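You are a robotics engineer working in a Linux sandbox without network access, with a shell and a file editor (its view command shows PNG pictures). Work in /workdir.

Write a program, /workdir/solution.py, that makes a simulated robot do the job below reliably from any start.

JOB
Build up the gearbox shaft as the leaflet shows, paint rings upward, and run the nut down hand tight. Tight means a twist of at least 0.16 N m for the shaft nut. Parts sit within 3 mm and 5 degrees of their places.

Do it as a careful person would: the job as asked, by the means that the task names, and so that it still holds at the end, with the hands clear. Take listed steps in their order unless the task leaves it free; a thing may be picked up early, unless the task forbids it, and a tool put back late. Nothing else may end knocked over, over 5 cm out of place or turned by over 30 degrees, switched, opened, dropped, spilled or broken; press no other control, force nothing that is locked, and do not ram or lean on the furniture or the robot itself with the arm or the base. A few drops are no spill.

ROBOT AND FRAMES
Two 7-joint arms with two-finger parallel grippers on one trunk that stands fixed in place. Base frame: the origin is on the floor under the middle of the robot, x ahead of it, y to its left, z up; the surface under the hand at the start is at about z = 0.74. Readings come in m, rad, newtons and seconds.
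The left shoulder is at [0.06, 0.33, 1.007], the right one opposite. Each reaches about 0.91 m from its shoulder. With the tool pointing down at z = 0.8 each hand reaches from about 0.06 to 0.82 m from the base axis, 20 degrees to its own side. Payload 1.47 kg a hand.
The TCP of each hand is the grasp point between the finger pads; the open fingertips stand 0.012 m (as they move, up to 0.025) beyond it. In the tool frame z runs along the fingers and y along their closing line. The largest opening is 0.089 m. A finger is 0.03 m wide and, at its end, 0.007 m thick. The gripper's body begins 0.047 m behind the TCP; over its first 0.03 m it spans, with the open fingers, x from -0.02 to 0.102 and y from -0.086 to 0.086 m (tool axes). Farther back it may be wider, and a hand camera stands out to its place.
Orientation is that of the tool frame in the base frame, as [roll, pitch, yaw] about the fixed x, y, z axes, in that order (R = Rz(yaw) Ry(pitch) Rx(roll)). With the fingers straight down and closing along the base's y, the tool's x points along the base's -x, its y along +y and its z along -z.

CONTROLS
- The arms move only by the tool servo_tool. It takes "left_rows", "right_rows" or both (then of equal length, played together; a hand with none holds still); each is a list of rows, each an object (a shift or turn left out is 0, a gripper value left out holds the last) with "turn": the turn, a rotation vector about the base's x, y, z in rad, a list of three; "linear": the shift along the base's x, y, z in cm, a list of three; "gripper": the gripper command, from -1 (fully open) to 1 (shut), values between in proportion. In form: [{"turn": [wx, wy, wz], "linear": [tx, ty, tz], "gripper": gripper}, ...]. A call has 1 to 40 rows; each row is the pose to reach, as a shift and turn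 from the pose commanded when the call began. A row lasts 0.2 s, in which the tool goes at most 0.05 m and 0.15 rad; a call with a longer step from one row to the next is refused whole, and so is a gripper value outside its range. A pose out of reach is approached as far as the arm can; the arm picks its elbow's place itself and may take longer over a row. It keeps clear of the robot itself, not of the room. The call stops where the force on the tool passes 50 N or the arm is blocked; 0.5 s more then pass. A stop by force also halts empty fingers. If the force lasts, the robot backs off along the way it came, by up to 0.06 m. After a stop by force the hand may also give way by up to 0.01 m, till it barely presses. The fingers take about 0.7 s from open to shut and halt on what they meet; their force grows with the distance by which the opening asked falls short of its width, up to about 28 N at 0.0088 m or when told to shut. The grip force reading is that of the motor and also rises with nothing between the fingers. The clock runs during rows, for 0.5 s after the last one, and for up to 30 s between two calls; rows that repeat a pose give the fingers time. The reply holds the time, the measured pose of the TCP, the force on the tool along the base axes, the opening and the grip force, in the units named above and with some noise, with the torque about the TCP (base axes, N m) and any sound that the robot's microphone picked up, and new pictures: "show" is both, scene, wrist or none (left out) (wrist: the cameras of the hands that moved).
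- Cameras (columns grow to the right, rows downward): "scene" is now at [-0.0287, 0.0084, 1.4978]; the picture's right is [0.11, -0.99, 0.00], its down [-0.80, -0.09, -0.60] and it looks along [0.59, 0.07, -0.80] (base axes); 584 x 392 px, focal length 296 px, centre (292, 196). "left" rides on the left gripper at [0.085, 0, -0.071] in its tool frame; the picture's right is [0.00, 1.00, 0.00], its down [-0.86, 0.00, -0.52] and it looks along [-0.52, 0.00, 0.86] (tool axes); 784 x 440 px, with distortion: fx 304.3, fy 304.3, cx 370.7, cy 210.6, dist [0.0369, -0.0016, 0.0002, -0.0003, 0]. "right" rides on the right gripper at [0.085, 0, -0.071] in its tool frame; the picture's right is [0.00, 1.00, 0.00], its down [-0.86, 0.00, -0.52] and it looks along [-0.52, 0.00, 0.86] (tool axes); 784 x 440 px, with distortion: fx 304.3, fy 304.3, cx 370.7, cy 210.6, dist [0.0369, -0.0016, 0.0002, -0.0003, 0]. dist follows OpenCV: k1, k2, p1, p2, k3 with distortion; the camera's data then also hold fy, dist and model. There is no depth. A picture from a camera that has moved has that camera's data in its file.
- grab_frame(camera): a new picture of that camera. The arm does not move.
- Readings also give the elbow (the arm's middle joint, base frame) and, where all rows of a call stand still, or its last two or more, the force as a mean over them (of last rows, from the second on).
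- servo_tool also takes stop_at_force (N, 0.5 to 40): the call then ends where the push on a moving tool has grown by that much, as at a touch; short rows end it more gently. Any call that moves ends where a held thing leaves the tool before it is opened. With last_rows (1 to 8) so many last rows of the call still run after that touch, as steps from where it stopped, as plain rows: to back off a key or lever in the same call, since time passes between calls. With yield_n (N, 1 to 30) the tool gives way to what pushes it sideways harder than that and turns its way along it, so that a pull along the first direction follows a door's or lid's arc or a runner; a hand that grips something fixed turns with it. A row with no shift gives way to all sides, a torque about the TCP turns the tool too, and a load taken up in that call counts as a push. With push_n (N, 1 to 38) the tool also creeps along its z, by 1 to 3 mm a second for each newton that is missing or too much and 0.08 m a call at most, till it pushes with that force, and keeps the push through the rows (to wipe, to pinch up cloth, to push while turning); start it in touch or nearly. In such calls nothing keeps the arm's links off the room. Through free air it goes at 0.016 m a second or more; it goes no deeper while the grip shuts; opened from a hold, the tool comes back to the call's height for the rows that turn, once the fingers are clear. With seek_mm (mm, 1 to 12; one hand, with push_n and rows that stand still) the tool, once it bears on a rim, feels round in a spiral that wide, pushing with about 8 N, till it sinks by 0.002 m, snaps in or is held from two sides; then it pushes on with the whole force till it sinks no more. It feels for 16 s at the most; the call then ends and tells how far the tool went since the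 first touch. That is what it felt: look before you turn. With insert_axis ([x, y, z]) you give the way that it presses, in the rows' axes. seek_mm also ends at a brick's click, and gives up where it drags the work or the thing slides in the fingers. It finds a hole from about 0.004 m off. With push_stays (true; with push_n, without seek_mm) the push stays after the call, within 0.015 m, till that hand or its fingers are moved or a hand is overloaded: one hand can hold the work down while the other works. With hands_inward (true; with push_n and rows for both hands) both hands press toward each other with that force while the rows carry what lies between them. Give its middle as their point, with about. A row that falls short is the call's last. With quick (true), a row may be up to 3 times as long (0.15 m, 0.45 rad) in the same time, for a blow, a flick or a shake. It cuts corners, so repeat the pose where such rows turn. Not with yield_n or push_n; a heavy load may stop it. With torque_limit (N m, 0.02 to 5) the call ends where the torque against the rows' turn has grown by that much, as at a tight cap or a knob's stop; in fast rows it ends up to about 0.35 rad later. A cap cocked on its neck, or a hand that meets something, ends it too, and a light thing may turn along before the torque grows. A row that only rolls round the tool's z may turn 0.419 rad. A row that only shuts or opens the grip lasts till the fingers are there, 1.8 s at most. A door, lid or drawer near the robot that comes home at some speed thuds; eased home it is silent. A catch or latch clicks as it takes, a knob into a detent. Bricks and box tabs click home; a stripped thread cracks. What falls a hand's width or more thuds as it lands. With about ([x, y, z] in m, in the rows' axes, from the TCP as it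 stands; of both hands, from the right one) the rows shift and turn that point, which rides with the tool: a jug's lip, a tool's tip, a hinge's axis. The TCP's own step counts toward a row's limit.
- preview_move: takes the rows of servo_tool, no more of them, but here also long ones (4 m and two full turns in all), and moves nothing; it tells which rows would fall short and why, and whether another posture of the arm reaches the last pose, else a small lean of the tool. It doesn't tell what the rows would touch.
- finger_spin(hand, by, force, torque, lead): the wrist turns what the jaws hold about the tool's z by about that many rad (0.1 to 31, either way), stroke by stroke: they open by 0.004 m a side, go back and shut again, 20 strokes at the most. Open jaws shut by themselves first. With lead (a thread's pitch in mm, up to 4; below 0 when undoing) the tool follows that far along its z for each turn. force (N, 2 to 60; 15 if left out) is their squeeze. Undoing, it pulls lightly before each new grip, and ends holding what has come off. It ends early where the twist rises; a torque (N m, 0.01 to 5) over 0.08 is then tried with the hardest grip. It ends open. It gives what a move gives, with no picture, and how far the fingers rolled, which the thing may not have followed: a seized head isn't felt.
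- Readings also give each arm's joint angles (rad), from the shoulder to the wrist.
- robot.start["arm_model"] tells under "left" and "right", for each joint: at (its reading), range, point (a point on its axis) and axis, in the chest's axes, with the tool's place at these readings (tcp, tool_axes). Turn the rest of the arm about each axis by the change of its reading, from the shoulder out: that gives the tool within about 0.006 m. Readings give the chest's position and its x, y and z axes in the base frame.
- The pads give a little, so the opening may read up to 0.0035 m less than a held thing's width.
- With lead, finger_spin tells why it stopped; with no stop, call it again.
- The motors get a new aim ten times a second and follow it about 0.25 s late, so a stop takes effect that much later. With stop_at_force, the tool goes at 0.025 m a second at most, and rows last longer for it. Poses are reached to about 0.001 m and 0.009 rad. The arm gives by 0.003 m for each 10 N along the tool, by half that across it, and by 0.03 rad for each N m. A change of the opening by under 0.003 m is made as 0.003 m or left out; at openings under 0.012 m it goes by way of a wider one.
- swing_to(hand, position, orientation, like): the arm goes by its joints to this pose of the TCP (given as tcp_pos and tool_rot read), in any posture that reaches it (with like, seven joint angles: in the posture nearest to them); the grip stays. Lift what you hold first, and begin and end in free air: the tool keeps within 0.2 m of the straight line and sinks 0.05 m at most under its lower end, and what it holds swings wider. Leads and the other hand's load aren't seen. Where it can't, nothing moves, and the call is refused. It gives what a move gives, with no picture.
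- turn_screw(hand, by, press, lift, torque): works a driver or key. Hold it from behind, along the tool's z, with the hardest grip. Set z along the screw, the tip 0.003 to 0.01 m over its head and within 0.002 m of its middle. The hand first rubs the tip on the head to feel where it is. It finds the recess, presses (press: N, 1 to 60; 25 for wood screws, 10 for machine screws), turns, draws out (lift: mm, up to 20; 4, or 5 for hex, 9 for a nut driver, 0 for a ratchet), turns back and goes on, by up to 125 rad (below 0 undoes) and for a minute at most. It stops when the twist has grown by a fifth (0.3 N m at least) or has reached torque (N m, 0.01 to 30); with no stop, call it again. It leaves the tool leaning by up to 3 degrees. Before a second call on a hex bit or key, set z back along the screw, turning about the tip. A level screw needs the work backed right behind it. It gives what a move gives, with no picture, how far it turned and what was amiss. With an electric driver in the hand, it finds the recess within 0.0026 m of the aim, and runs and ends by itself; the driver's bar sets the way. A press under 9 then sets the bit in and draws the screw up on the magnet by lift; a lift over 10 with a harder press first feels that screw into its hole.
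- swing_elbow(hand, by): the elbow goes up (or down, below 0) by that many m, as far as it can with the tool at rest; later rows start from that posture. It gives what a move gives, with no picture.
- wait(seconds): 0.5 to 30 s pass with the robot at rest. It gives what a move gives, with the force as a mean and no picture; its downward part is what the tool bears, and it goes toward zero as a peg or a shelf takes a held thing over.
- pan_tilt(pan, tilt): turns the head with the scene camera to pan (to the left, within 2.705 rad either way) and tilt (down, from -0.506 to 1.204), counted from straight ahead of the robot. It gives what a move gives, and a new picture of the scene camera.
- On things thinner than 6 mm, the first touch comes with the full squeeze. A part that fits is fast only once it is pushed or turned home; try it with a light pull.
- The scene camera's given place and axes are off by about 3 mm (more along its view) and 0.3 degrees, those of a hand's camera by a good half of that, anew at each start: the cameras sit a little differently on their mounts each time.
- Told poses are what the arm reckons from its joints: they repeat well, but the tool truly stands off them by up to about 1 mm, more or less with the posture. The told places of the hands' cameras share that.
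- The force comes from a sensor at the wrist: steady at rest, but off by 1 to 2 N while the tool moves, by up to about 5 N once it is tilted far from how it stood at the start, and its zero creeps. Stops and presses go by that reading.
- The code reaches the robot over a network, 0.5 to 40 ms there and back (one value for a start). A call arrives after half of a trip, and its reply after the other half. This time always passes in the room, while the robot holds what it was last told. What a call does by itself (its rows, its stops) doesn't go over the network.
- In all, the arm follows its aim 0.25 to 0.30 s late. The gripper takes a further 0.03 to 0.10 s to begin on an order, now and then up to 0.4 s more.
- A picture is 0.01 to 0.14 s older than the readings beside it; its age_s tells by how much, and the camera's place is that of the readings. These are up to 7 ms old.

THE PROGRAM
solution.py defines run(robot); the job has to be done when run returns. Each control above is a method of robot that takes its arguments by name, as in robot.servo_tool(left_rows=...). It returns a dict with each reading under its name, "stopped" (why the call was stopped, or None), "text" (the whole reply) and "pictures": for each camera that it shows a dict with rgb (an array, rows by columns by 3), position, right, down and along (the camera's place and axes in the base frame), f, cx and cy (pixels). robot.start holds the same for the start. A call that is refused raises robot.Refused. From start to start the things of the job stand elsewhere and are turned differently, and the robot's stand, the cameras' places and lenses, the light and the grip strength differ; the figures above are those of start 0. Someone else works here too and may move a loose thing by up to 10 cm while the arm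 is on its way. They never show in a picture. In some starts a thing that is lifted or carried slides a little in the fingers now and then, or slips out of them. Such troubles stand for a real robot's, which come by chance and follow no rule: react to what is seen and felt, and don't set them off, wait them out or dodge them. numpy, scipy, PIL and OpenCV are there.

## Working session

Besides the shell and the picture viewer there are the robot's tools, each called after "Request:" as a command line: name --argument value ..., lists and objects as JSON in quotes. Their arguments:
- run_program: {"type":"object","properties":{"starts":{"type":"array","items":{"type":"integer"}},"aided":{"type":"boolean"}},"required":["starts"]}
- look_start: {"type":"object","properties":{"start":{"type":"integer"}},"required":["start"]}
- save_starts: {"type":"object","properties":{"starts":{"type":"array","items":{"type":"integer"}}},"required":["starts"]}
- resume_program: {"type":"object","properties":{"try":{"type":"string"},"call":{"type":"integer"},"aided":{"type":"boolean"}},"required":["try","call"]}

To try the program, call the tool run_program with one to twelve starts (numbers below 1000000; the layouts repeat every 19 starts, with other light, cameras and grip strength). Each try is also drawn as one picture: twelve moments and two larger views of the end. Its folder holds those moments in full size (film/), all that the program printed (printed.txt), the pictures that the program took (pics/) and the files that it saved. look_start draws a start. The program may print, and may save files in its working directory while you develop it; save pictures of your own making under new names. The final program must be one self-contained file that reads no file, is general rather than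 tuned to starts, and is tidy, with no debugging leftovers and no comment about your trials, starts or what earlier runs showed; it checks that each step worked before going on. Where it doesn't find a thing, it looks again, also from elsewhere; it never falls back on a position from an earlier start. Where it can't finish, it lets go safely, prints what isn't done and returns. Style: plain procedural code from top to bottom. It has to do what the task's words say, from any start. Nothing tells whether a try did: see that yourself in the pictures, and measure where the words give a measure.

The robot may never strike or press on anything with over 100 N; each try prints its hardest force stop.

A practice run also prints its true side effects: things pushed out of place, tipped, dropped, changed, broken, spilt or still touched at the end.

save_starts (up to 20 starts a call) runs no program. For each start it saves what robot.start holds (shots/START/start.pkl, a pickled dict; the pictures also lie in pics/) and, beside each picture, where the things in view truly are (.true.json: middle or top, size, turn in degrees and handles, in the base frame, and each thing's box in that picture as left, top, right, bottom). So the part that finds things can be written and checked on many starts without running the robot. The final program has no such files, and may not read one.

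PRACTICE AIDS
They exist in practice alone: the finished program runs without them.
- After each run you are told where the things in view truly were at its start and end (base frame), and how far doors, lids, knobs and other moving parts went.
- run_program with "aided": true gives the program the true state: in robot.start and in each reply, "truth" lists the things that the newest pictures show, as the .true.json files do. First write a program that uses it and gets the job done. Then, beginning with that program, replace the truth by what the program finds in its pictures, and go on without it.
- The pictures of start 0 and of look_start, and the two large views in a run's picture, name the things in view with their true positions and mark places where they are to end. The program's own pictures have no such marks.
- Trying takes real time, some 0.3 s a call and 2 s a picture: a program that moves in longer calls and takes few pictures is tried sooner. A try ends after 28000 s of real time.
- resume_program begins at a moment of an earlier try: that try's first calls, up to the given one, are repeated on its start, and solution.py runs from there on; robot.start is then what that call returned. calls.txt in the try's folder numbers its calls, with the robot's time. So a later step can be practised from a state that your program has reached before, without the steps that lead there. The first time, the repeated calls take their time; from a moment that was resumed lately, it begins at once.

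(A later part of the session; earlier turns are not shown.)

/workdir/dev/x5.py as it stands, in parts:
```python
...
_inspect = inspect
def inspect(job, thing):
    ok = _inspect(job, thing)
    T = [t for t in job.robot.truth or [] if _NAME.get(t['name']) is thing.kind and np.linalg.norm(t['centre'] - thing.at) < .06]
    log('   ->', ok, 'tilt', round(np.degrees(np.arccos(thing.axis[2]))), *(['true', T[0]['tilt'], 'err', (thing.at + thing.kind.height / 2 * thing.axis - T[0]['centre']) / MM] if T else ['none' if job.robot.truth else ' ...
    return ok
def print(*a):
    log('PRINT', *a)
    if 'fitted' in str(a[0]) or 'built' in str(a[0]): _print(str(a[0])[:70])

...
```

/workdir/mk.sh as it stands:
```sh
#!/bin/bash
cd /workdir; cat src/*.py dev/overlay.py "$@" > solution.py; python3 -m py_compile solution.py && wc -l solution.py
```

Request:
run_program --starts '[5,6,7,8,9,10]' --aided true

```text
start 5: the program crashed; ended at 104 s after 79 calls; force stops 0; side effects: none; picture: runs/032_start5/film.png
truly, at the start (base frame, m): thrust washer middle [0.49, 0.036, 0.754], turned -83.0 degrees; needle bearing middle [0.531, -0.128, 0.754], turned 31.0 degrees; red-ringed gear middle [0.719, 0.116, 0.754], turned -178.0 degrees; brass synchro ring middle [0.553, -0.495, 0.744], turned 105.0 degrees; synchro hub middle [0.604, 0.209, 0.746], turned 9.0 degrees; shift sleeve middle [0.66, -0.463, 0.752], turned 9.0 degrees; brass synchro ring middle [0.512, 0.171, 0.744], turned -43.0 degrees; needle bearing middle [0.791, -0.061, 0.754], turned -155.0 degrees; yellow-ringed gear middle [0.687, -0.223, 0.754], turned 108.0 degrees; thrust washer middle [0.578, -0.252, 0.754], turned -93.0 degrees; green-ringed gear middle [0.63, 0.409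, 0.749], turned 46.0 degrees; spacer tube middle [0.465, -0.272, 0.748], turned 167.0 degrees; blue-ringed gear middle [0.759, 0.028, 0.749], turned -88.0 degrees; ball bearing middle [0.48, 0.337, 0.747], turned 131.0 degrees; white-ringed gear middle [0.532, -0.053, 0.749], turned 74.0 degrees; dark lock washer middle [0.583, -0.329, 0.754], turned -83.0 degrees
truly, at the end (base frame, m): thrust washer middle [0.49, 0.036, 0.754], turned -83.0 degrees; needle bearing middle [0.531, -0.128, 0.754], turned 31.0 degrees; red-ringed gear middle [0.719, 0.116, 0.754], turned -178.0 degrees; brass synchro ring middle [0.553, -0.495, 0.744], turned 105.0 degrees; synchro hub middle [0.604, 0.209, 0.746], turned 9.0 degrees; shift sleeve middle [0.66, -0.463, 0.752], turned 9.0 degrees; brass synchro ring middle [0.512, 0.171, 0.744], turned -43.0 degrees; needle bearing middle [0.791, -0.061, 0.754], turned -155.0 degrees; yellow-ringed gear middle [0.687, -0.223, 0.754], turned 108.0 degrees; thrust washer middle [0.576, -0.253, 0.754], turned -92.0 degrees; green-ringed gear middle [0.63, 0.409, 0.749], turned 46.0 degrees; spacer tube middle [0.465, -0.272, 0.748], turned 167.0 degrees; blue-ringed gear middle [0.759, 0.028, 0.749], turned -88.0 degrees; ball bearing middle [0.48, 0.337, 0.747], turned 131.0 degrees; white-ringed gear middle [0.532, -0.053, 0.749], turned 74.0 degrees; dark lock washer middle [0.583, -0.329, 0.754], turned -83.0 degrees
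Traceback (most recent call last):
  File "solution.py", line 1565, in run
    def run(robot): _run(_Count(robot))
                    ~~~~^^^^^^^^^^^^^^^
  File "solution.py", line 1498, in run
    do_step(job, kind, gate * MM, seat * MM)
    ~~~~~~~^^^^^^^^^^^^^^^^^^^^^^^^^^^^^^^^^
  File "solution.py", line 1603, in do_step
    job.n0 = job.robot.n; _do1(job, *a)
                          ~~~~^^^^^^^^^
  File "solution.py", line 1539, in do_step
    _do_step(job, kind, gate, seat)
    ~~~~~~~~^^^^^^^^^^^^^^^^^^^^^^^
  File "solution.py", line 1461, in do_step
    thing = locate(job, kind) or search(job, kind, *searches[0])
                                 ~~~~~~^^^^^^^^^^^^^^^^^^^^^^^^^
  File "solution.py", line 979, in search
    if inspect(job, thing, least_match):
       ~~~~~~~^^^^^^^^^^^^^^^^^^^^^^^^^
TypeError: inspect() takes 2 positional arguments but 3 were given

start 6: the program crashed; ended at 115 s after 86 calls; force stops 0; side effects: none; picture: runs/032_start6/film.png
truly, at the start (base frame, m): thrust washer middle [0.461, 0.073, 0.754], turned -77.0 degrees; needle bearing middle [0.684, -0.384, 0.754], turned -73.0 degrees; red-ringed gear middle [0.53, 0.185, 0.754], turned 0.0 degrees; brass synchro ring middle [0.512, -0.398, 0.744], turned -52.0 degrees; synchro hub middle [0.707, 0.008, 0.746], turned -105.0 degrees; shift sleeve middle [0.805, -0.367, 0.752], turned -35.0 degrees; brass synchro ring middle [0.453, 0.298, 0.744], turned 156.0 degrees; needle bearing middle [0.453, -0.021, 0.754], turned 79.0 degrees; yellow-ringed gear middle [0.692, -0.23, 0.754], turned -118.0 degrees; thrust washer middle [0.485, -0.187, 0.754], turned -76.0 degrees; green-ringed gear middle [0.788, 0.25, 0.749], turned 73.0 degrees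; spacer tube middle [0.411, -0.189, 0.748], turned 148.0 degrees; blue-ringed gear middle [0.679, 0.107, 0.749], turned 64.0 degrees; ball bearing middle [0.586, 0.362, 0.747], turned 83.0 degrees; white-ringed gear middle [0.43, 0.187, 0.749], turned 122.0 degrees; dark lock washer middle [0.444, -0.284, 0.754], turned -80.0 degrees
truly, at the end (base frame, m): thrust washer middle [0.461, 0.073, 0.754], turned -77.0 degrees; needle bearing middle [0.684, -0.384, 0.754], turned -73.0 degrees; red-ringed gear middle [0.53, 0.185, 0.754], turned 0.0 degrees; brass synchro ring middle [0.512, -0.398, 0.744], turned -52.0 degrees; synchro hub middle [0.707, 0.008, 0.746], turned -105.0 degrees; shift sleeve middle [0.805, -0.367, 0.752], turned -35.0 degrees; brass synchro ring middle [0.453, 0.298, 0.744], turned 156.0 degrees; needle bearing middle [0.453, -0.021, 0.754], turned 79.0 degrees; yellow-ringed gear middle [0.692, -0.23, 0.754], turned -118.0 degrees; thrust washer middle [0.505, 0.022, 0.746], turned -156.0 degrees; green-ringed gear middle [0.788, 0.25, 0.749], turned 73.0 degrees; spacer tube middle [0.411, -0.189, 0.748], turned 148.0 degrees; blue-ringed gear middle [0.679, 0.107, 0.749], turned 64.0 degrees; ball bearing middle [0.586, 0.362, 0.747], turned 83.0 degrees; white-ringed gear middle [0.43, 0.187, 0.749], turned 122.0 degrees; dark lock washer middle [0.444, -0.284, 0.754], turned -80.0 degrees
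Traceback (most recent call last):
  File "solution.py", line 1565, in run
    def run(robot): _run(_Count(robot))
                    ~~~~^^^^^^^^^^^^^^^
  File "solution.py", line 1498, in run
    do_step(job, kind, gate * MM, seat * MM)
    ~~~~~~~^^^^^^^^^^^^^^^^^^^^^^^^^^^^^^^^^
  File "solution.py", line 1603, in do_step
    job.n0 = job.robot.n; _do1(job, *a)
                          ~~~~^^^^^^^^^
  File "solution.py", line 1539, in do_step
    _do_step(job, kind, gate, seat)
    ~~~~~~~~^^^^^^^^^^^^^^^^^^^^^^^
  File "solution.py", line 1461, in do_step
    thing = locate(job, kind) or search(job, kind, *searches[0])
                                 ~~~~~~^^^^^^^^^^^^^^^^^^^^^^^^^
  File "solution.py", line 979, in search
    if inspect(job, thing, least_match):
       ~~~~~~~^^^^^^^^^^^^^^^^^^^^^^^^^
TypeError: inspect() takes 2 positional arguments but 3 were given

start 7: the program crashed; ended at 105 s after 78 calls; force stops 0; side effects: none; picture: runs/032_start7/film.png
truly, at the start (base frame, m): thrust washer middle [0.468, 0.156, 0.754], turned -115.0 degrees; needle bearing middle [0.612, -0.419, 0.754], turned -25.0 degrees; red-ringed gear middle [0.565, 0.141, 0.754], turned 175.0 degrees; brass synchro ring middle [0.518, -0.417, 0.744], turned 44.0 degrees; synchro hub middle [0.704, 0.034, 0.746], turned 99.0 degrees; shift sleeve middle [0.697, -0.139, 0.752], turned 150.0 degrees; brass synchro ring middle [0.675, 0.345, 0.744], turned -96.0 degrees; needle bearing middle [0.68, 0.152, 0.754], turned -88.0 degrees; yellow-ringed gear middle [0.579, -0.307, 0.754], turned -59.0 degrees; thrust washer middle [0.48, -0.133, 0.754], turned -62.0 degrees; green-ringed gear middle [0.524, 0.276, 0.749], turned -15.0 degrees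; spacer tube middle [0.393, -0.334, 0.748], turned 148.0 degrees; blue-ringed gear middle [0.603, -0.161, 0.749], turned 170.0 degrees; ball bearing middle [0.461, 0.058, 0.747], turned 97.0 degrees; white-ringed gear middle [0.42, -0.02, 0.749], turned 96.0 degrees; dark lock washer middle [0.433, -0.245, 0.754], turned -96.0 degrees
truly, at the end (base frame, m): thrust washer middle [0.498, -0.007, 0.742], turned -134.0 degrees; needle bearing middle [0.612, -0.419, 0.754], turned -25.0 degrees; red-ringed gear middle [0.565, 0.141, 0.754], turned 175.0 degrees; brass synchro ring middle [0.518, -0.417, 0.744], turned 44.0 degrees; synchro hub middle [0.704, 0.034, 0.746], turned 99.0 degrees; shift sleeve middle [0.697, -0.139, 0.752], turned 150.0 degrees; brass synchro ring middle [0.675, 0.345, 0.744], turned -96.0 degrees; needle bearing middle [0.68, 0.152, 0.754], turned -88.0 degrees; yellow-ringed gear middle [0.579, -0.307, 0.754], turned -59.0 degrees; thrust washer middle [0.48, -0.133, 0.754], turned -62.0 degrees; green-ringed gear middle [0.524, 0.276, 0.749], turned -15.0 degrees; spacer tube middle [0.393, -0.334, 0.748], turned 148.0 degrees; blue-ringed gear middle [0.603, -0.161, 0.749], turned 170.0 degrees; ball bearing middle [0.461, 0.058, 0.747], turned 97.0 degrees; white-ringed gear middle [0.42, -0.02, 0.749], turned 96.0 degrees; dark lock washer middle [0.433, -0.245, 0.754], turned -96.0 degrees
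Traceback (most recent call last):
  File "solution.py", line 1565, in run
    def run(robot): _run(_Count(robot))
                    ~~~~^^^^^^^^^^^^^^^
  File "solution.py", line 1498, in run
    do_step(job, kind, gate * MM, seat * MM)
    ~~~~~~~^^^^^^^^^^^^^^^^^^^^^^^^^^^^^^^^^
  File "solution.py", line 1603, in do_step
    job.n0 = job.robot.n; _do1(job, *a)
                          ~~~~^^^^^^^^^
  File "solution.py", line 1539, in do_step
    _do_step(job, kind, gate, seat)
    ~~~~~~~~^^^^^^^^^^^^^^^^^^^^^^^
  File "solution.py", line 1461, in do_step
    thing = locate(job, kind) or search(job, kind, *searches[0])
                                 ~~~~~~^^^^^^^^^^^^^^^^^^^^^^^^^
  File "solution.py", line 979, in search
    if inspect(job, thing, least_match):
       ~~~~~~~^^^^^^^^^^^^^^^^^^^^^^^^^
TypeError: inspect() takes 2 positional arguments but 3 were given

start 8: the program crashed; ended at 115 s after 83 calls; force stops 0; side effects: none; picture: runs/032_start8/film.png
truly, at the start (base frame, m): thrust washer middle [0.53, 0.1, 0.754], turned -83.0 degrees; needle bearing middle [0.788, 0.046, 0.754], turned 76.0 degrees; red-ringed gear middle [0.575, 0.235, 0.754], turned -85.0 degrees; brass synchro ring middle [0.618, -0.477, 0.744], turned 80.0 degrees; synchro hub middle [0.769, -0.036, 0.746], turned 6.0 degrees; shift sleeve middle [0.506, -0.102, 0.752], turned -120.0 degrees; brass synchro ring middle [0.479, 0.322, 0.744], turned 113.0 degrees; needle bearing middle [0.648, 0.105, 0.754], turned -21.0 degrees; yellow-ringed gear middle [0.617, -0.305, 0.754], turned -28.0 degrees; thrust washer middle [0.599, -0.202, 0.754], turned -64.0 degrees; green-ringed gear middle [0.762, 0.128, 0.749], turned 60.0 degrees;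 spacer tube middle [0.502, -0.46, 0.748], turned 8.0 degrees; blue-ringed gear middle [0.724, -0.208, 0.749], turned -3.0 degrees; ball bearing middle [0.721, 0.254, 0.747], turned 71.0 degrees; white-ringed gear middle [0.455, 0.222, 0.749], turned -15.0 degrees; dark lock washer middle [0.464, -0.224, 0.754], turned -113.0 degrees
truly, at the end (base frame, m): thrust washer middle [0.546, -0.046, 0.742], turned -107.0 degrees; needle bearing middle [0.788, 0.046, 0.754], turned 76.0 degrees; red-ringed gear middle [0.575, 0.235, 0.754], turned -85.0 degrees; brass synchro ring middle [0.618, -0.477, 0.744], turned 80.0 degrees; synchro hub middle [0.769, -0.036, 0.746], turned 6.0 degrees; shift sleeve middle [0.506, -0.102, 0.752], turned -120.0 degrees; brass synchro ring middle [0.479, 0.322, 0.744], turned 113.0 degrees; needle bearing middle [0.648, 0.105, 0.754], turned -21.0 degrees; yellow-ringed gear middle [0.617, -0.305, 0.754], turned -28.0 degrees; thrust washer middle [0.599, -0.202, 0.754], turned -64.0 degrees; green-ringed gear middle [0.762, 0.128, 0.749], turned 60.0 degrees; spacer tube middle [0.502, -0.46, 0.748], turned 8.0 degrees; blue-ringed gear middle [0.724, -0.208, 0.749], turned -3.0 degrees; ball bearing middle [0.721, 0.254, 0.747], turned 71.0 degrees; white-ringed gear middle [0.455, 0.222, 0.749], turned -15.0 degrees; dark lock washer middle [0.464, -0.224, 0.754], turned -113.0 degrees
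Traceback (most recent call last):
  File "solution.py", line 1565, in run
    def run(robot): _run(_Count(robot))
                    ~~~~^^^^^^^^^^^^^^^
  File "solution.py", line 1498, in run
    do_step(job, kind, gate * MM, seat * MM)
    ~~~~~~~^^^^^^^^^^^^^^^^^^^^^^^^^^^^^^^^^
  File "solution.py", line 1603, in do_step
    job.n0 = job.robot.n; _do1(job, *a)
                          ~~~~^^^^^^^^^
  File "solution.py", line 1539, in do_step
    _do_step(job, kind, gate, seat)
    ~~~~~~~~^^^^^^^^^^^^^^^^^^^^^^^
  File "solution.py", line 1461, in do_step
    thing = locate(job, kind) or search(job, kind, *searches[0])
                                 ~~~~~~^^^^^^^^^^^^^^^^^^^^^^^^^
  File "solution.py", line 979, in search
    if inspect(job, thing, least_match):
       ~~~~~~~^^^^^^^^^^^^^^^^^^^^^^^^^
TypeError: inspect() takes 2 positional arguments but 3 were given

start 9: the program crashed; ended at 114 s after 83 calls; force stops 0; side effects: none; picture: runs/032_start9/film.png
truly, at the start (base frame, m): thrust washer middle [0.462, 0.25, 0.754], turned -96.0 degrees; needle bearing middle [0.712, 0.212, 0.754], turned -58.0 degrees; red-ringed gear middle [0.71, 0.374, 0.754], turned 104.0 degrees; brass synchro ring middle [0.418, -0.289, 0.744], turned 171.0 degrees; synchro hub middle [0.703, 0.052, 0.746], turned -34.0 degrees; shift sleeve middle [0.511, -0.315, 0.752], turned 10.0 degrees; brass synchro ring middle [0.602, 0.495, 0.744], turned 58.0 degrees; needle bearing middle [0.464, 0.052, 0.754], turned -10.0 degrees; yellow-ringed gear middle [0.703, -0.116, 0.754], turned 118.0 degrees; thrust washer middle [0.558, -0.074, 0.754], turned -60.0 degrees; green-ringed gear middle [0.526, 0.341, 0.749], turned -104.0 degrees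; spacer tube middle [0.435, -0.116, 0.748], turned 17.0 degrees; blue-ringed gear middle [0.693, -0.255, 0.749], turned -106.0 degrees; ball bearing middle [0.599, 0.187, 0.747], turned -139.0 degrees; white-ringed gear middle [0.389, 0.158, 0.749], turned -15.0 degrees; dark lock washer middle [0.435, -0.208, 0.754], turned -92.0 degrees
truly, at the end (base frame, m): thrust washer middle [0.525, 0.154, 0.742], turned -102.0 degrees; needle bearing middle [0.712, 0.212, 0.754], turned -58.0 degrees; red-ringed gear middle [0.71, 0.374, 0.754], turned 104.0 degrees; brass synchro ring middle [0.418, -0.289, 0.744], turned 171.0 degrees; synchro hub middle [0.703, 0.052, 0.746], turned -34.0 degrees; shift sleeve middle [0.511, -0.315, 0.752], turned 10.0 degrees; brass synchro ring middle [0.602, 0.495, 0.744], turned 58.0 degrees; needle bearing middle [0.464, 0.052, 0.754], turned -10.0 degrees; yellow-ringed gear middle [0.703, -0.116, 0.754], turned 118.0 degrees; thrust washer middle [0.558, -0.074, 0.754], turned -60.0 degrees; green-ringed gear middle [0.526, 0.341, 0.749], turned -104.0 degrees; spacer tube middle [0.435, -0.116, 0.748], turned 17.0 degrees; blue-ringed gear middle [0.693, -0.255, 0.749], turned -106.0 degrees; ball bearing middle [0.599, 0.187, 0.747], turned -139.0 degrees; white-ringed gear middle [0.389, 0.158, 0.749], turned -15.0 degrees; dark lock washer middle [0.435, -0.208, 0.754], turned -92.0 degrees
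Traceback (most recent call last):
  File "solution.py", line 1565, in run
    def run(robot): _run(_Count(robot))
                    ~~~~^^^^^^^^^^^^^^^
  File "solution.py", line 1498, in run
    do_step(job, kind, gate * MM, seat * MM)
    ~~~~~~~^^^^^^^^^^^^^^^^^^^^^^^^^^^^^^^^^
  File "solution.py", line 1603, in do_step
    job.n0 = job.robot.n; _do1(job, *a)
                          ~~~~^^^^^^^^^
  File "solution.py", line 1539, in do_step
    _do_step(job, kind, gate, seat)
    ~~~~~~~~^^^^^^^^^^^^^^^^^^^^^^^
  File "solution.py", line 1461, in do_step
    thing = locate(job, kind) or search(job, kind, *searches[0])
                                 ~~~~~~^^^^^^^^^^^^^^^^^^^^^^^^^
  File "solution.py", line 979, in search
    if inspect(job, thing, least_match):
       ~~~~~~~^^^^^^^^^^^^^^^^^^^^^^^^^
TypeError: inspect() takes 2 positional arguments but 3 were given

start 10: the program crashed; ended at 113 s after 82 calls; force stops 0; side effects: none; picture: runs/032_start10/film.png
truly, at the start (base frame, m): thrust washer middle [0.417, 0.26, 0.754], turned -88.0 degrees; needle bearing middle [0.695, 0.044, 0.754], turned -92.0 degrees; red-ringed gear middle [0.638, 0.482, 0.754], turned -20.0 degrees; brass synchro ring middle [0.57, -0.3, 0.744], turned -74.0 degrees; synchro hub middle [0.785, 0.436, 0.746], turned 110.0 degrees; shift sleeve middle [0.606, -0.188, 0.752], turned -161.0 degrees; brass synchro ring middle [0.535, 0.549, 0.744], turned 77.0 degrees; needle bearing middle [0.49, 0.418, 0.754], turned 90.0 degrees; yellow-ringed gear middle [0.706, -0.063, 0.754], turned -100.0 degrees; thrust washer middle [0.453, -0.04, 0.754], turned -87.0 degrees; green-ringed gear middle [0.709, 0.184, 0.749], turned 77.0 degrees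; spacer tube middle [0.467, -0.285, 0.748], turned -60.0 degrees; blue-ringed gear middle [0.552, -0.052, 0.749], turned -172.0 degrees; ball bearing middle [0.502, 0.35, 0.747], turned -94.0 degrees; white-ringed gear middle [0.455, 0.142, 0.749], turned 58.0 degrees; dark lock washer middle [0.491, -0.146, 0.754], turned -82.0 degrees
truly, at the end (base frame, m): thrust washer middle [0.585, 0.228, 0.742], turned -96.0 degrees; needle bearing middle [0.695, 0.044, 0.754], turned -92.0 degrees; red-ringed gear middle [0.638, 0.482, 0.754], turned -20.0 degrees; brass synchro ring middle [0.57, -0.3, 0.744], turned -74.0 degrees; synchro hub middle [0.785, 0.436, 0.746], turned 110.0 degrees; shift sleeve middle [0.606, -0.188, 0.752], turned -161.0 degrees; brass synchro ring middle [0.535, 0.549, 0.744], turned 77.0 degrees; needle bearing middle [0.49, 0.418, 0.754], turned 90.0 degrees; yellow-ringed gear middle [0.706, -0.063, 0.754], turned -100.0 degrees; thrust washer middle [0.453, -0.04, 0.754], turned -87.0 degrees; green-ringed gear middle [0.709, 0.184, 0.749], turned 77.0 degrees; spacer tube middle [0.467, -0.285, 0.748], turned -60.0 degrees; blue-ringed gear middle [0.552, -0.052, 0.749], turned -172.0 degrees; ball bearing middle [0.502, 0.35, 0.747], turned -94.0 degrees; white-ringed gear middle [0.455, 0.142, 0.749], turned 58.0 degrees; dark lock washer middle [0.491, -0.146, 0.754], turned -82.0 degrees
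Traceback (most recent call last):
  File "solution.py", line 1565, in run
    def run(robot): _run(_Count(robot))
                    ~~~~^^^^^^^^^^^^^^^
  File "solution.py", line 1498, in run
    do_step(job, kind, gate * MM, seat * MM)
    ~~~~~~~^^^^^^^^^^^^^^^^^^^^^^^^^^^^^^^^^
  File "solution.py", line 1603, in do_step
    job.n0 = job.robot.n; _do1(job, *a)
                          ~~~~^^^^^^^^^
  File "solution.py", line 1539, in do_step
    _do_step(job, kind, gate, seat)
    ~~~~~~~~^^^^^^^^^^^^^^^^^^^^^^^
  File "solution.py", line 1461, in do_step
    thing = locate(job, kind) or search(job, kind, *searches[0])
                                 ~~~~~~^^^^^^^^^^^^^^^^^^^^^^^^^
  File "solution.py", line 979, in search
    if inspect(job, thing, least_match):
       ~~~~~~~^^^^^^^^^^^^^^^^^^^^^^^^^
TypeError: inspect() takes 2 positional arguments but 3 were given
```

```bash
cd /workdir && sed -i 's/^def inspect(job, thing):/def inspect(job, thing, *a):/; s/ok = _inspect(job, thing)/ok = _inspect(job, thing, *a)/' dev/x5.py && ./mk.sh dev/x5.py && cat > dev/lint.py <<'E'
"""undefined names, unused names, call arity"""
import ast,builtins,sys,re
src=open('/workdir/solution.py').read();T=ast.parse(src)
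G={n.name for n in T.body if isinstance(n,(ast.FunctionDef,ast.ClassDef))}
for n in T.body:
    if isinstance(n,(ast.Import,ast.ImportFrom)): G|={a.asname or a.name for a in n.names}
    elif not isinstance(n,(ast.FunctionDef,ast.ClassDef)): G|={x.id for x in ast.walk(n) if isinstance(x,ast.Name) and isinstance(x.ctx,ast.Store)}
F={n.name:n for n in T.body if isinstance(n,ast.FunctionDef)}
for f in [n for n in T.body if isinstance(n,ast.FunctionDef)]:
    L={x.id for x in ast.walk(f) if isinstance(x,ast.Name) and isinstance(x.ctx,ast.Store)}|{x.arg for x in ast.walk(f) if isinstance(x,ast.arg)}|{x.name for x in ast.walk(f) if isinstance(x,(ast.FunctionDef,ast.ExceptHandler)) and x is not f}
    U={x.id for x in ast.walk(f) if isinstance(x,ast.Name) and isinstance(x.ctx,ast.Load)}
    if U-L-G-set(dir(builtins)): print('undefined',f.name,U-L-G-set(dir(builtins)))
    if L-U-{'_',None}: print('unused',f.name,L-U-{'_',None})
    if L&G: print('shadows',f.name,L&G)
    for c in ast.walk(f):
        if isinstance(c,ast.Call) and isinstance(c.func,ast.Name) and c.func.id in F and c.func.id not in L:
            a=F[c.func.id].args
            if any(isinstance(x,ast.Starred) for x in c.args): continue
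            n=len(c.args);k=[x.arg for x in c.keywords]
            if n>len(a.args) and not a.vararg or n+len(k)<len(a.args)-len(a.defaults) or not a.kwarg and any(x and x not in [y.arg for y in a.args] for x in k): print('arity',f.name,c.func.id,c.lineno)
U={x.id for x in ast.walk(T) if isinstance(x,ast.Name) and isinstance(x.ctx,ast.Load)}
print('unused globals',G-U-{'run'},'long',[k+1 for k,l in enumerate(src.split('\n')) if len(l)>120] if 'overlay' not in src else '')
E
python3 dev/lint.py
```

```text
1607 solution.py
shadows on_leaflet {'across'}
shadows fit_leaflet {'fit'}
shadows place_leaflet {'across'}
unused globals {'siegelslopes', '_load'} long 
```

Request:
run_program --starts '[5,6,7,8,9,10]' --aided true

```text
start 5: the program ran to its end; ended at 3348 s after 1519 calls; force stops 0; side effects: gb bearing was dropped, not set down; gb first was dropped, not set down; gb fifth was dropped, not set down; gb third was dropped, not set down; picture: runs/033_start5/film.png
truly, at the start (base frame, m): thrust washer middle [0.49, 0.036, 0.754], turned -83.0 degrees; needle bearing middle [0.531, -0.128, 0.754], turned 31.0 degrees; red-ringed gear middle [0.719, 0.116, 0.754], turned -178.0 degrees; brass synchro ring middle [0.553, -0.495, 0.744], turned 105.0 degrees; synchro hub middle [0.604, 0.209, 0.746], turned 9.0 degrees; shift sleeve middle [0.66, -0.463, 0.752], turned 9.0 degrees; brass synchro ring middle [0.512, 0.171, 0.744], turned -43.0 degrees; needle bearing middle [0.791, -0.061, 0.754], turned -155.0 degrees; yellow-ringed gear middle [0.687, -0.223, 0.754], turned 108.0 degrees; thrust washer middle [0.578, -0.252, 0.754], turned -93.0 degrees; green-ringed gear middle [0.63, 0.409, 0.749], turned 46.0 degrees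; spacer tube middle [0.465, -0.272, 0.748], turned 167.0 degrees; blue-ringed gear middle [0.759, 0.028, 0.749], turned -88.0 degrees; ball bearing middle [0.48, 0.337, 0.747], turned 131.0 degrees; white-ringed gear middle [0.532, -0.053, 0.749], turned 74.0 degrees; dark lock washer middle [0.583, -0.329, 0.754], turned -83.0 degrees
truly, at the end (base frame, m): red-ringed gear middle [0.635, -0.1, 0.804], turned -150.0 degrees; shift sleeve middle [0.635, -0.099, 0.822], turned 10.0 degrees; yellow-ringed gear middle [0.635, -0.1, 0.844], turned -136.0 degrees; green-ringed gear middle [0.635, -0.1, 0.871], turned 37.0 degrees; spacer tube middle [0.635, -0.1, 0.889], turned -23.0 degrees; blue-ringed gear middle [0.635, -0.1, 0.906], turned -61.0 degrees; ball bearing middle [0.635, -0.1, 0.923], turned 156.0 degrees; white-ringed gear middle [0.635, -0.099, 0.939], turned -166.0 degrees; dark lock washer middle [0.635, -0.099, 0.951], turned -51.0 degrees; shaft nut middle [0.635, -0.1, 0.961], turned -8.0 degrees
the shaft is built up and its nut is tight

start 6: the program ran to its end; ended at 1663 s after 832 calls; force stops 0; side effects: none; picture: runs/033_start6/film.png
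truly, at the start (base frame, m): thrust washer middle [0.461, 0.073, 0.754], turned -77.0 degrees; needle bearing middle [0.684, -0.384, 0.754], turned -73.0 degrees; red-ringed gear middle [0.53, 0.185, 0.754], turned 0.0 degrees; brass synchro ring middle [0.512, -0.398, 0.744], turned -52.0 degrees; synchro hub middle [0.707, 0.008, 0.746], turned -105.0 degrees; shift sleeve middle [0.805, -0.367, 0.752], turned -35.0 degrees; brass synchro ring middle [0.453, 0.298, 0.744], turned 156.0 degrees; needle bearing middle [0.453, -0.021, 0.754], turned 79.0 degrees; yellow-ringed gear middle [0.692, -0.23, 0.754], turned -118.0 degrees; thrust washer middle [0.485, -0.187, 0.754], turned -76.0 degrees; green-ringed gear middle [0.788, 0.25, 0.749], turned 73.0 degrees; spacer tube middle [0.411, -0.189, 0.748], turned 148.0 degrees; blue-ringed gear middle [0.679, 0.107, 0.749], turned 64.0 degrees; ball bearing middle [0.586, 0.362, 0.747], turned 83.0 degrees; white-ringed gear middle [0.43, 0.187, 0.749], turned 122.0 degrees; dark lock washer middle [0.444, -0.284, 0.754], turned -80.0 degrees
truly, at the end (base frame, m): thrust washer middle [0.461, 0.073, 0.754], turned -77.0 degrees; needle bearing middle [0.585, -0.05, 0.844], turned 57.0 degrees; red-ringed gear middle [0.584, -0.05, 0.804], turned 30.0 degrees; brass synchro ring middle [0.585, -0.049, 0.834], turned -20.0 degrees; shift sleeve middle [0.585, -0.05, 0.822], turned 2.0 degrees; yellow-ringed gear middle [0.837, -0.192, 0.754], turned -22.0 degrees; green-ringed gear middle [0.788, 0.25, 0.749], turned 73.0 degrees; spacer tube middle [0.411, -0.189, 0.748], turned 148.0 degrees; blue-ringed gear middle [0.679, 0.107, 0.749], turned 64.0 degrees; ball bearing middle [0.586, 0.362, 0.747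], turned 83.0 degrees; white-ringed gear middle [0.43, 0.187, 0.749], turned 122.0 degrees; dark lock washer middle [0.444, -0.284, 0.754], turned -80.0 degrees; shaft nut middle [0.574, -0.161, 0.747], turned -55.0 degrees
practice cut; not fitted: yellow gear, thrust washer, green gear, spac

start 7: the program ran to its end; ended at 2444 s after 1128 calls; force stops 0; side effects: gb spacer on the floor; gb second was dropped, not set down; gb first was dropped, not set down; gb hub was dropped, not set down; gb sleeve was dropped, not set down; gb third was dropped, not set down; picture: runs/033_start7/film.png
truly, at the start (base frame, m): thrust washer middle [0.468, 0.156, 0.754], turned -115.0 degrees; needle bearing middle [0.612, -0.419, 0.754], turned -25.0 degrees; red-ringed gear middle [0.565, 0.141, 0.754], turned 175.0 degrees; brass synchro ring middle [0.518, -0.417, 0.744], turned 44.0 degrees; synchro hub middle [0.704, 0.034, 0.746], turned 99.0 degrees; shift sleeve middle [0.697, -0.139, 0.752], turned 150.0 degrees; brass synchro ring middle [0.675, 0.345, 0.744], turned -96.0 degrees; needle bearing middle [0.68, 0.152, 0.754], turned -88.0 degrees; yellow-ringed gear middle [0.579, -0.307, 0.754], turned -59.0 degrees; thrust washer middle [0.48, -0.133, 0.754], turned -62.0 degrees; green-ringed gear middle [0.524, 0.276, 0.749], turned -15.0 degrees; spacer tube middle [0.393, -0.334, 0.748], turned 148.0 degrees; blue-ringed gear middle [0.603, -0.161, 0.749], turned 170.0 degrees; ball bearing middle [0.461, 0.058, 0.747], turned 97.0 degrees; white-ringed gear middle [0.42, -0.02, 0.749], turned 96.0 degrees; dark lock washer middle [0.433, -0.245, 0.754], turned -96.0 degrees
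truly, at the end (base frame, m): red-ringed gear middle [0.584, -0.001, 0.804], turned -40.0 degrees; shift sleeve middle [0.585, 0.0, 0.822], turned 52.0 degrees; yellow-ringed gear middle [0.585, 0.0, 0.844], turned -121.0 degrees; green-ringed gear middle [0.585, 0.0, 0.871], turned -49.0 degrees; blue-ringed gear middle [0.603, -0.161, 0.749], turned 170.0 degrees; ball bearing middle [0.458, 0.057, 0.747], turned 95.0 degrees; white-ringed gear middle [0.42, -0.02, 0.749], turned 96.0 degrees; dark lock washer middle [0.433, -0.245, 0.754], turned -96.0 degrees; shaft nut middle [0.448, 0.249, 0.747], turned 82.0 degrees
practice cut; not fitted: spacer tube, blue gear, ball bearing, white

start 8: the program ran to its end; ended at 1391 s after 632 calls; force stops 0; side effects: none; picture: runs/033_start8/film.png
truly, at the start (base frame, m): thrust washer middle [0.53, 0.1, 0.754], turned -83.0 degrees; needle bearing middle [0.788, 0.046, 0.754], turned 76.0 degrees; red-ringed gear middle [0.575, 0.235, 0.754], turned -85.0 degrees; brass synchro ring middle [0.618, -0.477, 0.744], turned 80.0 degrees; synchro hub middle [0.769, -0.036, 0.746], turned 6.0 degrees; shift sleeve middle [0.506, -0.102, 0.752], turned -120.0 degrees; brass synchro ring middle [0.479, 0.322, 0.744], turned 113.0 degrees; needle bearing middle [0.648, 0.105, 0.754], turned -21.0 degrees; yellow-ringed gear middle [0.617, -0.305, 0.754], turned -28.0 degrees; thrust washer middle [0.599, -0.202, 0.754], turned -64.0 degrees; green-ringed gear middle [0.762, 0.128, 0.749], turned 60.0 degrees; spacer tube middle [0.502, -0.46, 0.748], turned 8.0 degrees; blue-ringed gear middle [0.724, -0.208, 0.749], turned -3.0 degrees; ball bearing middle [0.721, 0.254, 0.747],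 turned 71.0 degrees; white-ringed gear middle [0.455, 0.222, 0.749], turned -15.0 degrees; dark lock washer middle [0.464, -0.224, 0.754], turned -113.0 degrees
truly, at the end (base frame, m): needle bearing middle [0.788, 0.046, 0.754], turned 76.0 degrees; red-ringed gear middle [0.635, -0.05, 0.804], turned -92.0 degrees; brass synchro ring middle [0.618, -0.477, 0.744], turned 80.0 degrees; synchro hub middle [0.718, -0.066, 0.75], turned -23.0 degrees; shift sleeve middle [0.506, -0.102, 0.752], turned -120.0 degrees; brass synchro ring middle [0.634, -0.05, 0.814], turned 68.0 degrees; yellow-ringed gear middle [0.617, -0.305, 0.754], turned -28.0 degrees; thrust washer middle [0.599, -0.202, 0.754], turned -64.0 degrees; green-ringed gear middle [0.762, 0.128, 0.749], turned 60.0 degrees; spacer tube middle [0.502, -0.46, 0.748], turned 8.0 degrees; blue-ringed gear middle [0.724, -0.208, 0.749], turned -3.0 degrees; ball bearing middle [0.721, 0.254, 0.747], turned 71.0 degrees; white-ringed gear middle [0.455, 0.222, 0.749], turned -15.0 degrees; dark lock washer middle [0.464, -0.224, 0.754], turned -113.0 degrees; shaft nut middle [0.442, 0.015, 0.747], turned 147.0 degrees
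practice cut; not fitted: synchro hub, shift sleeve, synchro ring, nee

start 9: the program ran to its end; ended at 2815 s after 1248 calls; force stops 0; side effects: gb spacer on the floor; gb hub was dropped, not set down; gb sleeve was dropped, not set down; gb second was dropped, not set down; gb third was dropped, not set down; gb first was dropped, not set down; picture: runs/033_start9/film.png
truly, at the start (base frame, m): thrust washer middle [0.462, 0.25, 0.754], turned -96.0 degrees; needle bearing middle [0.712, 0.212, 0.754], turned -58.0 degrees; red-ringed gear middle [0.71, 0.374, 0.754], turned 104.0 degrees; brass synchro ring middle [0.418, -0.289, 0.744], turned 171.0 degrees; synchro hub middle [0.703, 0.052, 0.746], turned -34.0 degrees; shift sleeve middle [0.511, -0.315, 0.752], turned 10.0 degrees; brass synchro ring middle [0.602, 0.495, 0.744], turned 58.0 degrees; needle bearing middle [0.464, 0.052, 0.754], turned -10.0 degrees; yellow-ringed gear middle [0.703, -0.116, 0.754], turned 118.0 degrees; thrust washer middle [0.558, -0.074, 0.754], turned -60.0 degrees; green-ringed gear middle [0.526, 0.341, 0.749], turned -104.0 degrees; spacer tube middle [0.435, -0.116, 0.748], turned 17.0 degrees; blue-ringed gear middle [0.693, -0.255, 0.749], turned -106.0 degrees; ball bearing middle [0.599, 0.187, 0.747], turned -139.0 degrees; white-ringed gear middle [0.389, 0.158, 0.749], turned -15.0 degrees; dark lock washer middle [0.435, -0.208, 0.754], turned -92.0 degrees
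truly, at the end (base frame, m): red-ringed gear middle [0.585, 0.05, 0.804], turned 73.0 degrees; brass synchro ring middle [0.585, 0.05, 0.834], turned -154.0 degrees; shift sleeve middle [0.585, 0.05, 0.822], turned 59.0 degrees; yellow-ringed gear middle [0.585, 0.051, 0.844], turned 138.0 degrees; thrust washer middle [0.585, 0.051, 0.86], turned -42.0 degrees; green-ringed gear middle [0.585, 0.051, 0.871], turned -74.0 degrees; blue-ringed gear middle [0.693, -0.255, 0.749], turned -106.0 degrees; ball bearing middle [0.6, 0.188, 0.747], turned -139.0 degrees; white-ringed gear middle [0.389, 0.158, 0.749], turned -15.0 degrees; dark lock washer middle [0.435, -0.208, 0.754], turned -92.0 degrees; shaft nut middle [0.543, -0.174, 0.747], turned -10.0 degrees
practice cut; not fitted: spacer tube, blue gear, ball bearing, white

start 10: the program ran to its end; ended at 3116 s after 1295 calls; force stops 0; side effects: gb first was dropped, not set down; gb third was dropped, not set down; gb hub was dropped, not set down; gb bearing was dropped, not set down; gb second was dropped, not set down; gb fifth was dropped, not set down; picture: runs/033_start10/film.png
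truly, at the start (base frame, m): thrust washer middle [0.417, 0.26, 0.754], turned -88.0 degrees; needle bearing middle [0.695, 0.044, 0.754], turned -92.0 degrees; red-ringed gear middle [0.638, 0.482, 0.754], turned -20.0 degrees; brass synchro ring middle [0.57, -0.3, 0.744], turned -74.0 degrees; synchro hub middle [0.785, 0.436, 0.746], turned 110.0 degrees; shift sleeve middle [0.606, -0.188, 0.752], turned -161.0 degrees; brass synchro ring middle [0.535, 0.549, 0.744], turned 77.0 degrees; needle bearing middle [0.49, 0.418, 0.754], turned 90.0 degrees; yellow-ringed gear middle [0.706, -0.063, 0.754], turned -100.0 degrees; thrust washer middle [0.453, -0.04, 0.754], turned -87.0 degrees; green-ringed gear middle [0.709, 0.184, 0.749], turned 77.0 degrees; spacer tube middle [0.467, -0.285, 0.748], turned -60.0 degrees; blue-ringed gear middle [0.552, -0.052, 0.749], turned -172.0 degrees; ball bearing middle [0.502, 0.35, 0.747], turned -94.0 degrees; white-ringed gear middle [0.455, 0.142, 0.749], turned 58.0 degrees; dark lock washer middle [0.491, -0.146, 0.754], turned -82.0 degrees
truly, at the end (base frame, m): red-ringed gear middle [0.584, 0.1, 0.804], turned -119.0 degrees; shift sleeve middle [0.585, 0.101, 0.822], turned 78.0 degrees; brass synchro ring middle [0.585, 0.1, 0.834], turned 21.0 degrees; yellow-ringed gear middle [0.585, 0.1, 0.844], turned -11.0 degrees; green-ringed gear middle [0.585, 0.1, 0.871], turned 154.0 degrees; blue-ringed gear middle [0.585, 0.1, 0.906], turned 163.0 degrees; ball bearing middle [0.585, 0.1, 0.923], turned -121.0 degrees; white-ringed gear middle [0.584, 0.1, 0.939], turned 29.0 degrees; dark lock washer middle [0.585, 0.099, 0.951], turned -138.0 degrees; shaft nut middle [0.585, 0.1, 0.961], turned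 -53.0 degrees
the shaft is built up and its nut is tight
```

```bash
cd /workdir; dev/g.sh 033_start{5,6,7,8,9,10} | sed -E 's/TOUCH [0-9.-]+ \| //g; s/DROP@[0-9]+/D/g' | grep -v -E ': (D \| |i0\?? \| )*$' | cut -c1-700
```

```text
## 033_start5

thrust washer 46: D | i0 | i0 | put[ 80 -120 0.] | i0 | put[ 40 -200 0.] | i0 | 
needle bearing 50: D | i28 | put[ 0. -200 0.] | i0? | 
red gear 50: SLIP[ 81 215 46 ] | i0 | D | i0 | 
synchro ring 70: spy over off [ 1.81 -0.5 0.6 ] tilt 0 | 
synchro hub 78: SLIP[-31 308 46 ] | i0 | spy over off [1.6 0.32 0.4 ] tilt 0 | 
yellow gear 90: i0 | D | i162 | put[ 24 205 36 ] | PRINT the arm fell short | i90 | put[ 25 248 36 ] | i89 | put[ 25 248 36 ] | i89 | put[ 25 248 36 ] | I3 [ 39 238 39] [ 0.85 -0.52 0.01] 0.7 [0.1, -0.04, -0.03] -> True tilt 89 true 90 err [-1.9 -0.57 4.67] call 705 | put[ 25 248 36 ] | i90 | put[ 25 248 36 ] | i89 | put[ 25 248 36 ] | I3 [ 40 238 39 ] [ 0.84 -0.54 0.05] 0.68 [0.09, -0.02, -0.02] -> True tilt 87 true 90 err [-1.61 -0.23 4.25] call 771 | put[ 40 240 0.] | i0 | 
spacer tube 141: SLIP[-100 -57 112] | i0 | 
ball bearing 176: D | i0 | PRINT the arm fell short | no | no | no | 
white gear 190: D | i164? | put[-126 41 26 ] | I3 [-87 25 15] [-0.15 0. -0.99] 0.85 [0.18, 0.2, 0.24] -> True tilt 171 true 180 err [ 0.31 -1.04 4.43] call 1269 | put[-124 35 26 ] | i88 | put[-120 40 0.] | i0 | SLIP[-115 0.85 71 ] | i0 | 
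shaft nut 214: PRINT the shaft nut may have moved | i0 | D | i90 | SLIP[ -18 -119 48] | i0 | put[-120 -120 0.] | i0 | PRINT the shaft is built up and its nut is tight | 
## 033_start6

thrust washer 46: D | i18 | put[-120 -40 0.] | SLIP[-118 -38 5.29] | i0 | 
yellow gear 90: D | no | PRINT the yellow gear is not on the shaft | no | no | no | no | no | no | no | no | no | no | no | no | no | no | PRINT the yellow gear is not on the shaft | PRINT practice cut; not fitted: yellow gear, thrust washer, green gear, spacer tube, blue gear, ball bearing, white gear, lock washer, shaft nut | 
## 033_start7

needle bearing 50: spy over off [-0.71 0.28 -1.3 ] tilt 3 | 
synchro ring 70: D | i0 | put[ 80 -240 0.] | i0 | spy over off [ 0.89 0.38 -1.8 ] tilt 1 | 
synchro hub 78: D | i0 | put[ 120 -240 0.] | i0 | 
shift sleeve 70: D | i0 | put[120 -40 0.] | i0 | 
synchro ring 90: PRINT it found no way there; nothing moved | D | i0 | 
yellow gear 90: D | i171 | put[ 0.3 177 36] | I3 [ 8 216 26] [-0.17 0.16 0.97] 0.76 [0.17, 0.19, -0.03] -> True tilt 13 true 0 err [ 1.06 -6.89 9] call 642 | put[ 0. 200 0.] | i0 | 
green gear 122: D | i0 | SLIP[-35 142 46 ] | i0 | 
spacer tube 141: D | I2 [309 160 43] [0.11 0.11 0.99] 0.54 [] -> True tilt 9 none call 870 | PRINT what looks like the spacer tube is out of reach | I2 [309 160 43] [0.1 0.16 0.98] 0.53 [] -> True tilt 11 none call 933 | PRINT what looks like the spacer tube is out of reach | I2 [308 159 43] [0.09 0.13 0.99] 0.52 [] -> True tilt 9 none call 997 | PRINT what looks like the spacer tube is out of reach | I2 [311 159 41] [0.09 0.2 0.98] 0.54 [] -> True tilt 13 none call 1061 | PRINT what looks like the spacer tube is out of reach | I2 [305 163 44] [-0.1 0.99 0.09] 0.58 [] -> True tilt 85 none call 1125 | PRINT what looks like the spacer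 tube is out of reach | PRINT practice cut; not fitted: spac
## 033_start8

thrust washer 46: D | i0 | spy over off [ 1.77 -0.35 0.5 ] tilt 0 | 
needle bearing 50: D | i88 | put[ 40 240 0.] | i0 | 
synchro hub 78: D | i10 | PRINT what looks like the synchro hub is out of reach | PRINT the synchro hub is not on the shaft | no | i12 | PRINT what looks like the synchro hub is out of reach | no | no | no | no | no | no | I2 [ 76 -24 19] [0.2 0.07 0.98] 0.74 [] -> True tilt 12 true 9 err [-10 -10 9] call 527 | PRINT the arm fell short | i9 | PRINT what looks like the synchro hub is out of reach | no | no | no | no | no | I2 [ 78 -20 16] [0.2 0.06 0.98] 0.82 [] -> True tilt 12 true 9 err [-8 -6.15 6.44] call 623 | PRINT the fingers missed the synchro hub | PRINT practice cut; not fitted: synchro hub, shift sleeve, synchro ring, needle bearing, yellow gear, thrust washer, green gear, spacer t
## 033_start9

thrust washer 46: D | I3 [-57 86 2.32] [-0.01 0.05 1. ] 0.31 [] -> False tilt 0 true 0 err [-2.55 -6.99 12 ] call 95 | PRINT the thrust washer is not on the shaft | i0 | 
needle bearing 50: D | i90 | put[ 80 -240 0.] | i0 | 
synchro hub 78: D | i13 | put[120 40 0.] | i0 | 
shift sleeve 70: D | i0 | spy over off [ 1.82 -0.32 0.1 ] tilt 0 | 
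synchro ring 90: spy over off [ 1.71 -0.05 0. ] tilt 0 | 
green gear 122: D | i180 | put[-86 121 32 ] | i88 | put[-80 120 0.] | i0 | 
spacer tube 141: D | no | I2 [332 239 51] [ 0.76 0.43 -0.48] 0.59 [] -> True tilt 61 none call 953 | PRINT what looks like the spacer tube is out of reach | no | PRINT the spacer tube is not on the shaft | no | no | I2 [260 220 20] [ 0.05 -0.99 -0.13] 0.33 [] -> True tilt 82 none call 1099 | PRINT what looks like the spacer tube is out of reach | no | no | I2 [272 215 14] [-0.44 -0.31 0.84] 0.34 [] -> True tilt 33 none call 1148 | PRINT what looks like the spacer tube is out of reach | no | no | no | no | no | I3 [19 28 34] [-0.09 -0.07 0.99] 0.29 [] -> True tilt 6 none call 1246 | PRINT what looks like the spacer tube is out of reach | PRINT practice cut; not fitted: spacer tube, blue gear,
## 033_start10

thrust washer 46: D | i29 | put[-80 160 0.] | i0 | 
needle bearing 50: D | I3 [107 1.93 16] [-0.81 0.58 0.01] 0.9 [] -> True tilt 89 true 0 err [-7 60 2.94] call 172 | put[120 -0. 0.] | PRINT the arm fell short | I3 [118 -1.31 14] [ 0.02 0. -1. ] 0.78 [] -> True tilt 0 true 0 err [ 2.99 56 0. ] call 216 | SLIP[117 -1.06 45 ] | I3 [114 -0.96 15 ] [0.01 0. 1. ] 0.8 [] -> True tilt 0 true 0 err [-0.52 56 0. ] call 242 | 
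red gear 50: D | i171? | put[ 32 159 41 ] | i89 | put[ 40 160 0.] | i0 | 
shift sleeve 70: D | i8 | put[ 40 -240 0.] | i0 | 
yellow gear 90: D | i163 | put[104 -74 36 ] | i90 | put[ 65 -111 36 ] | i90 | put[ 64 -112 36 ] | i90 | put[ 64 -112 36 ] | i92 | put[ 80 -120 0.] | i0 | spy over off [-0.49 0.43 -1.4 ] tilt 2 | 
thrust washer 118: spy over off [2.83 1.03 1.3 ] tilt 1 | 
shaft nut 214: D | i0 | SLIP[ 7 -125 46 ] | i0 | PRINT the shaft is built up and its nut is tight | 
```

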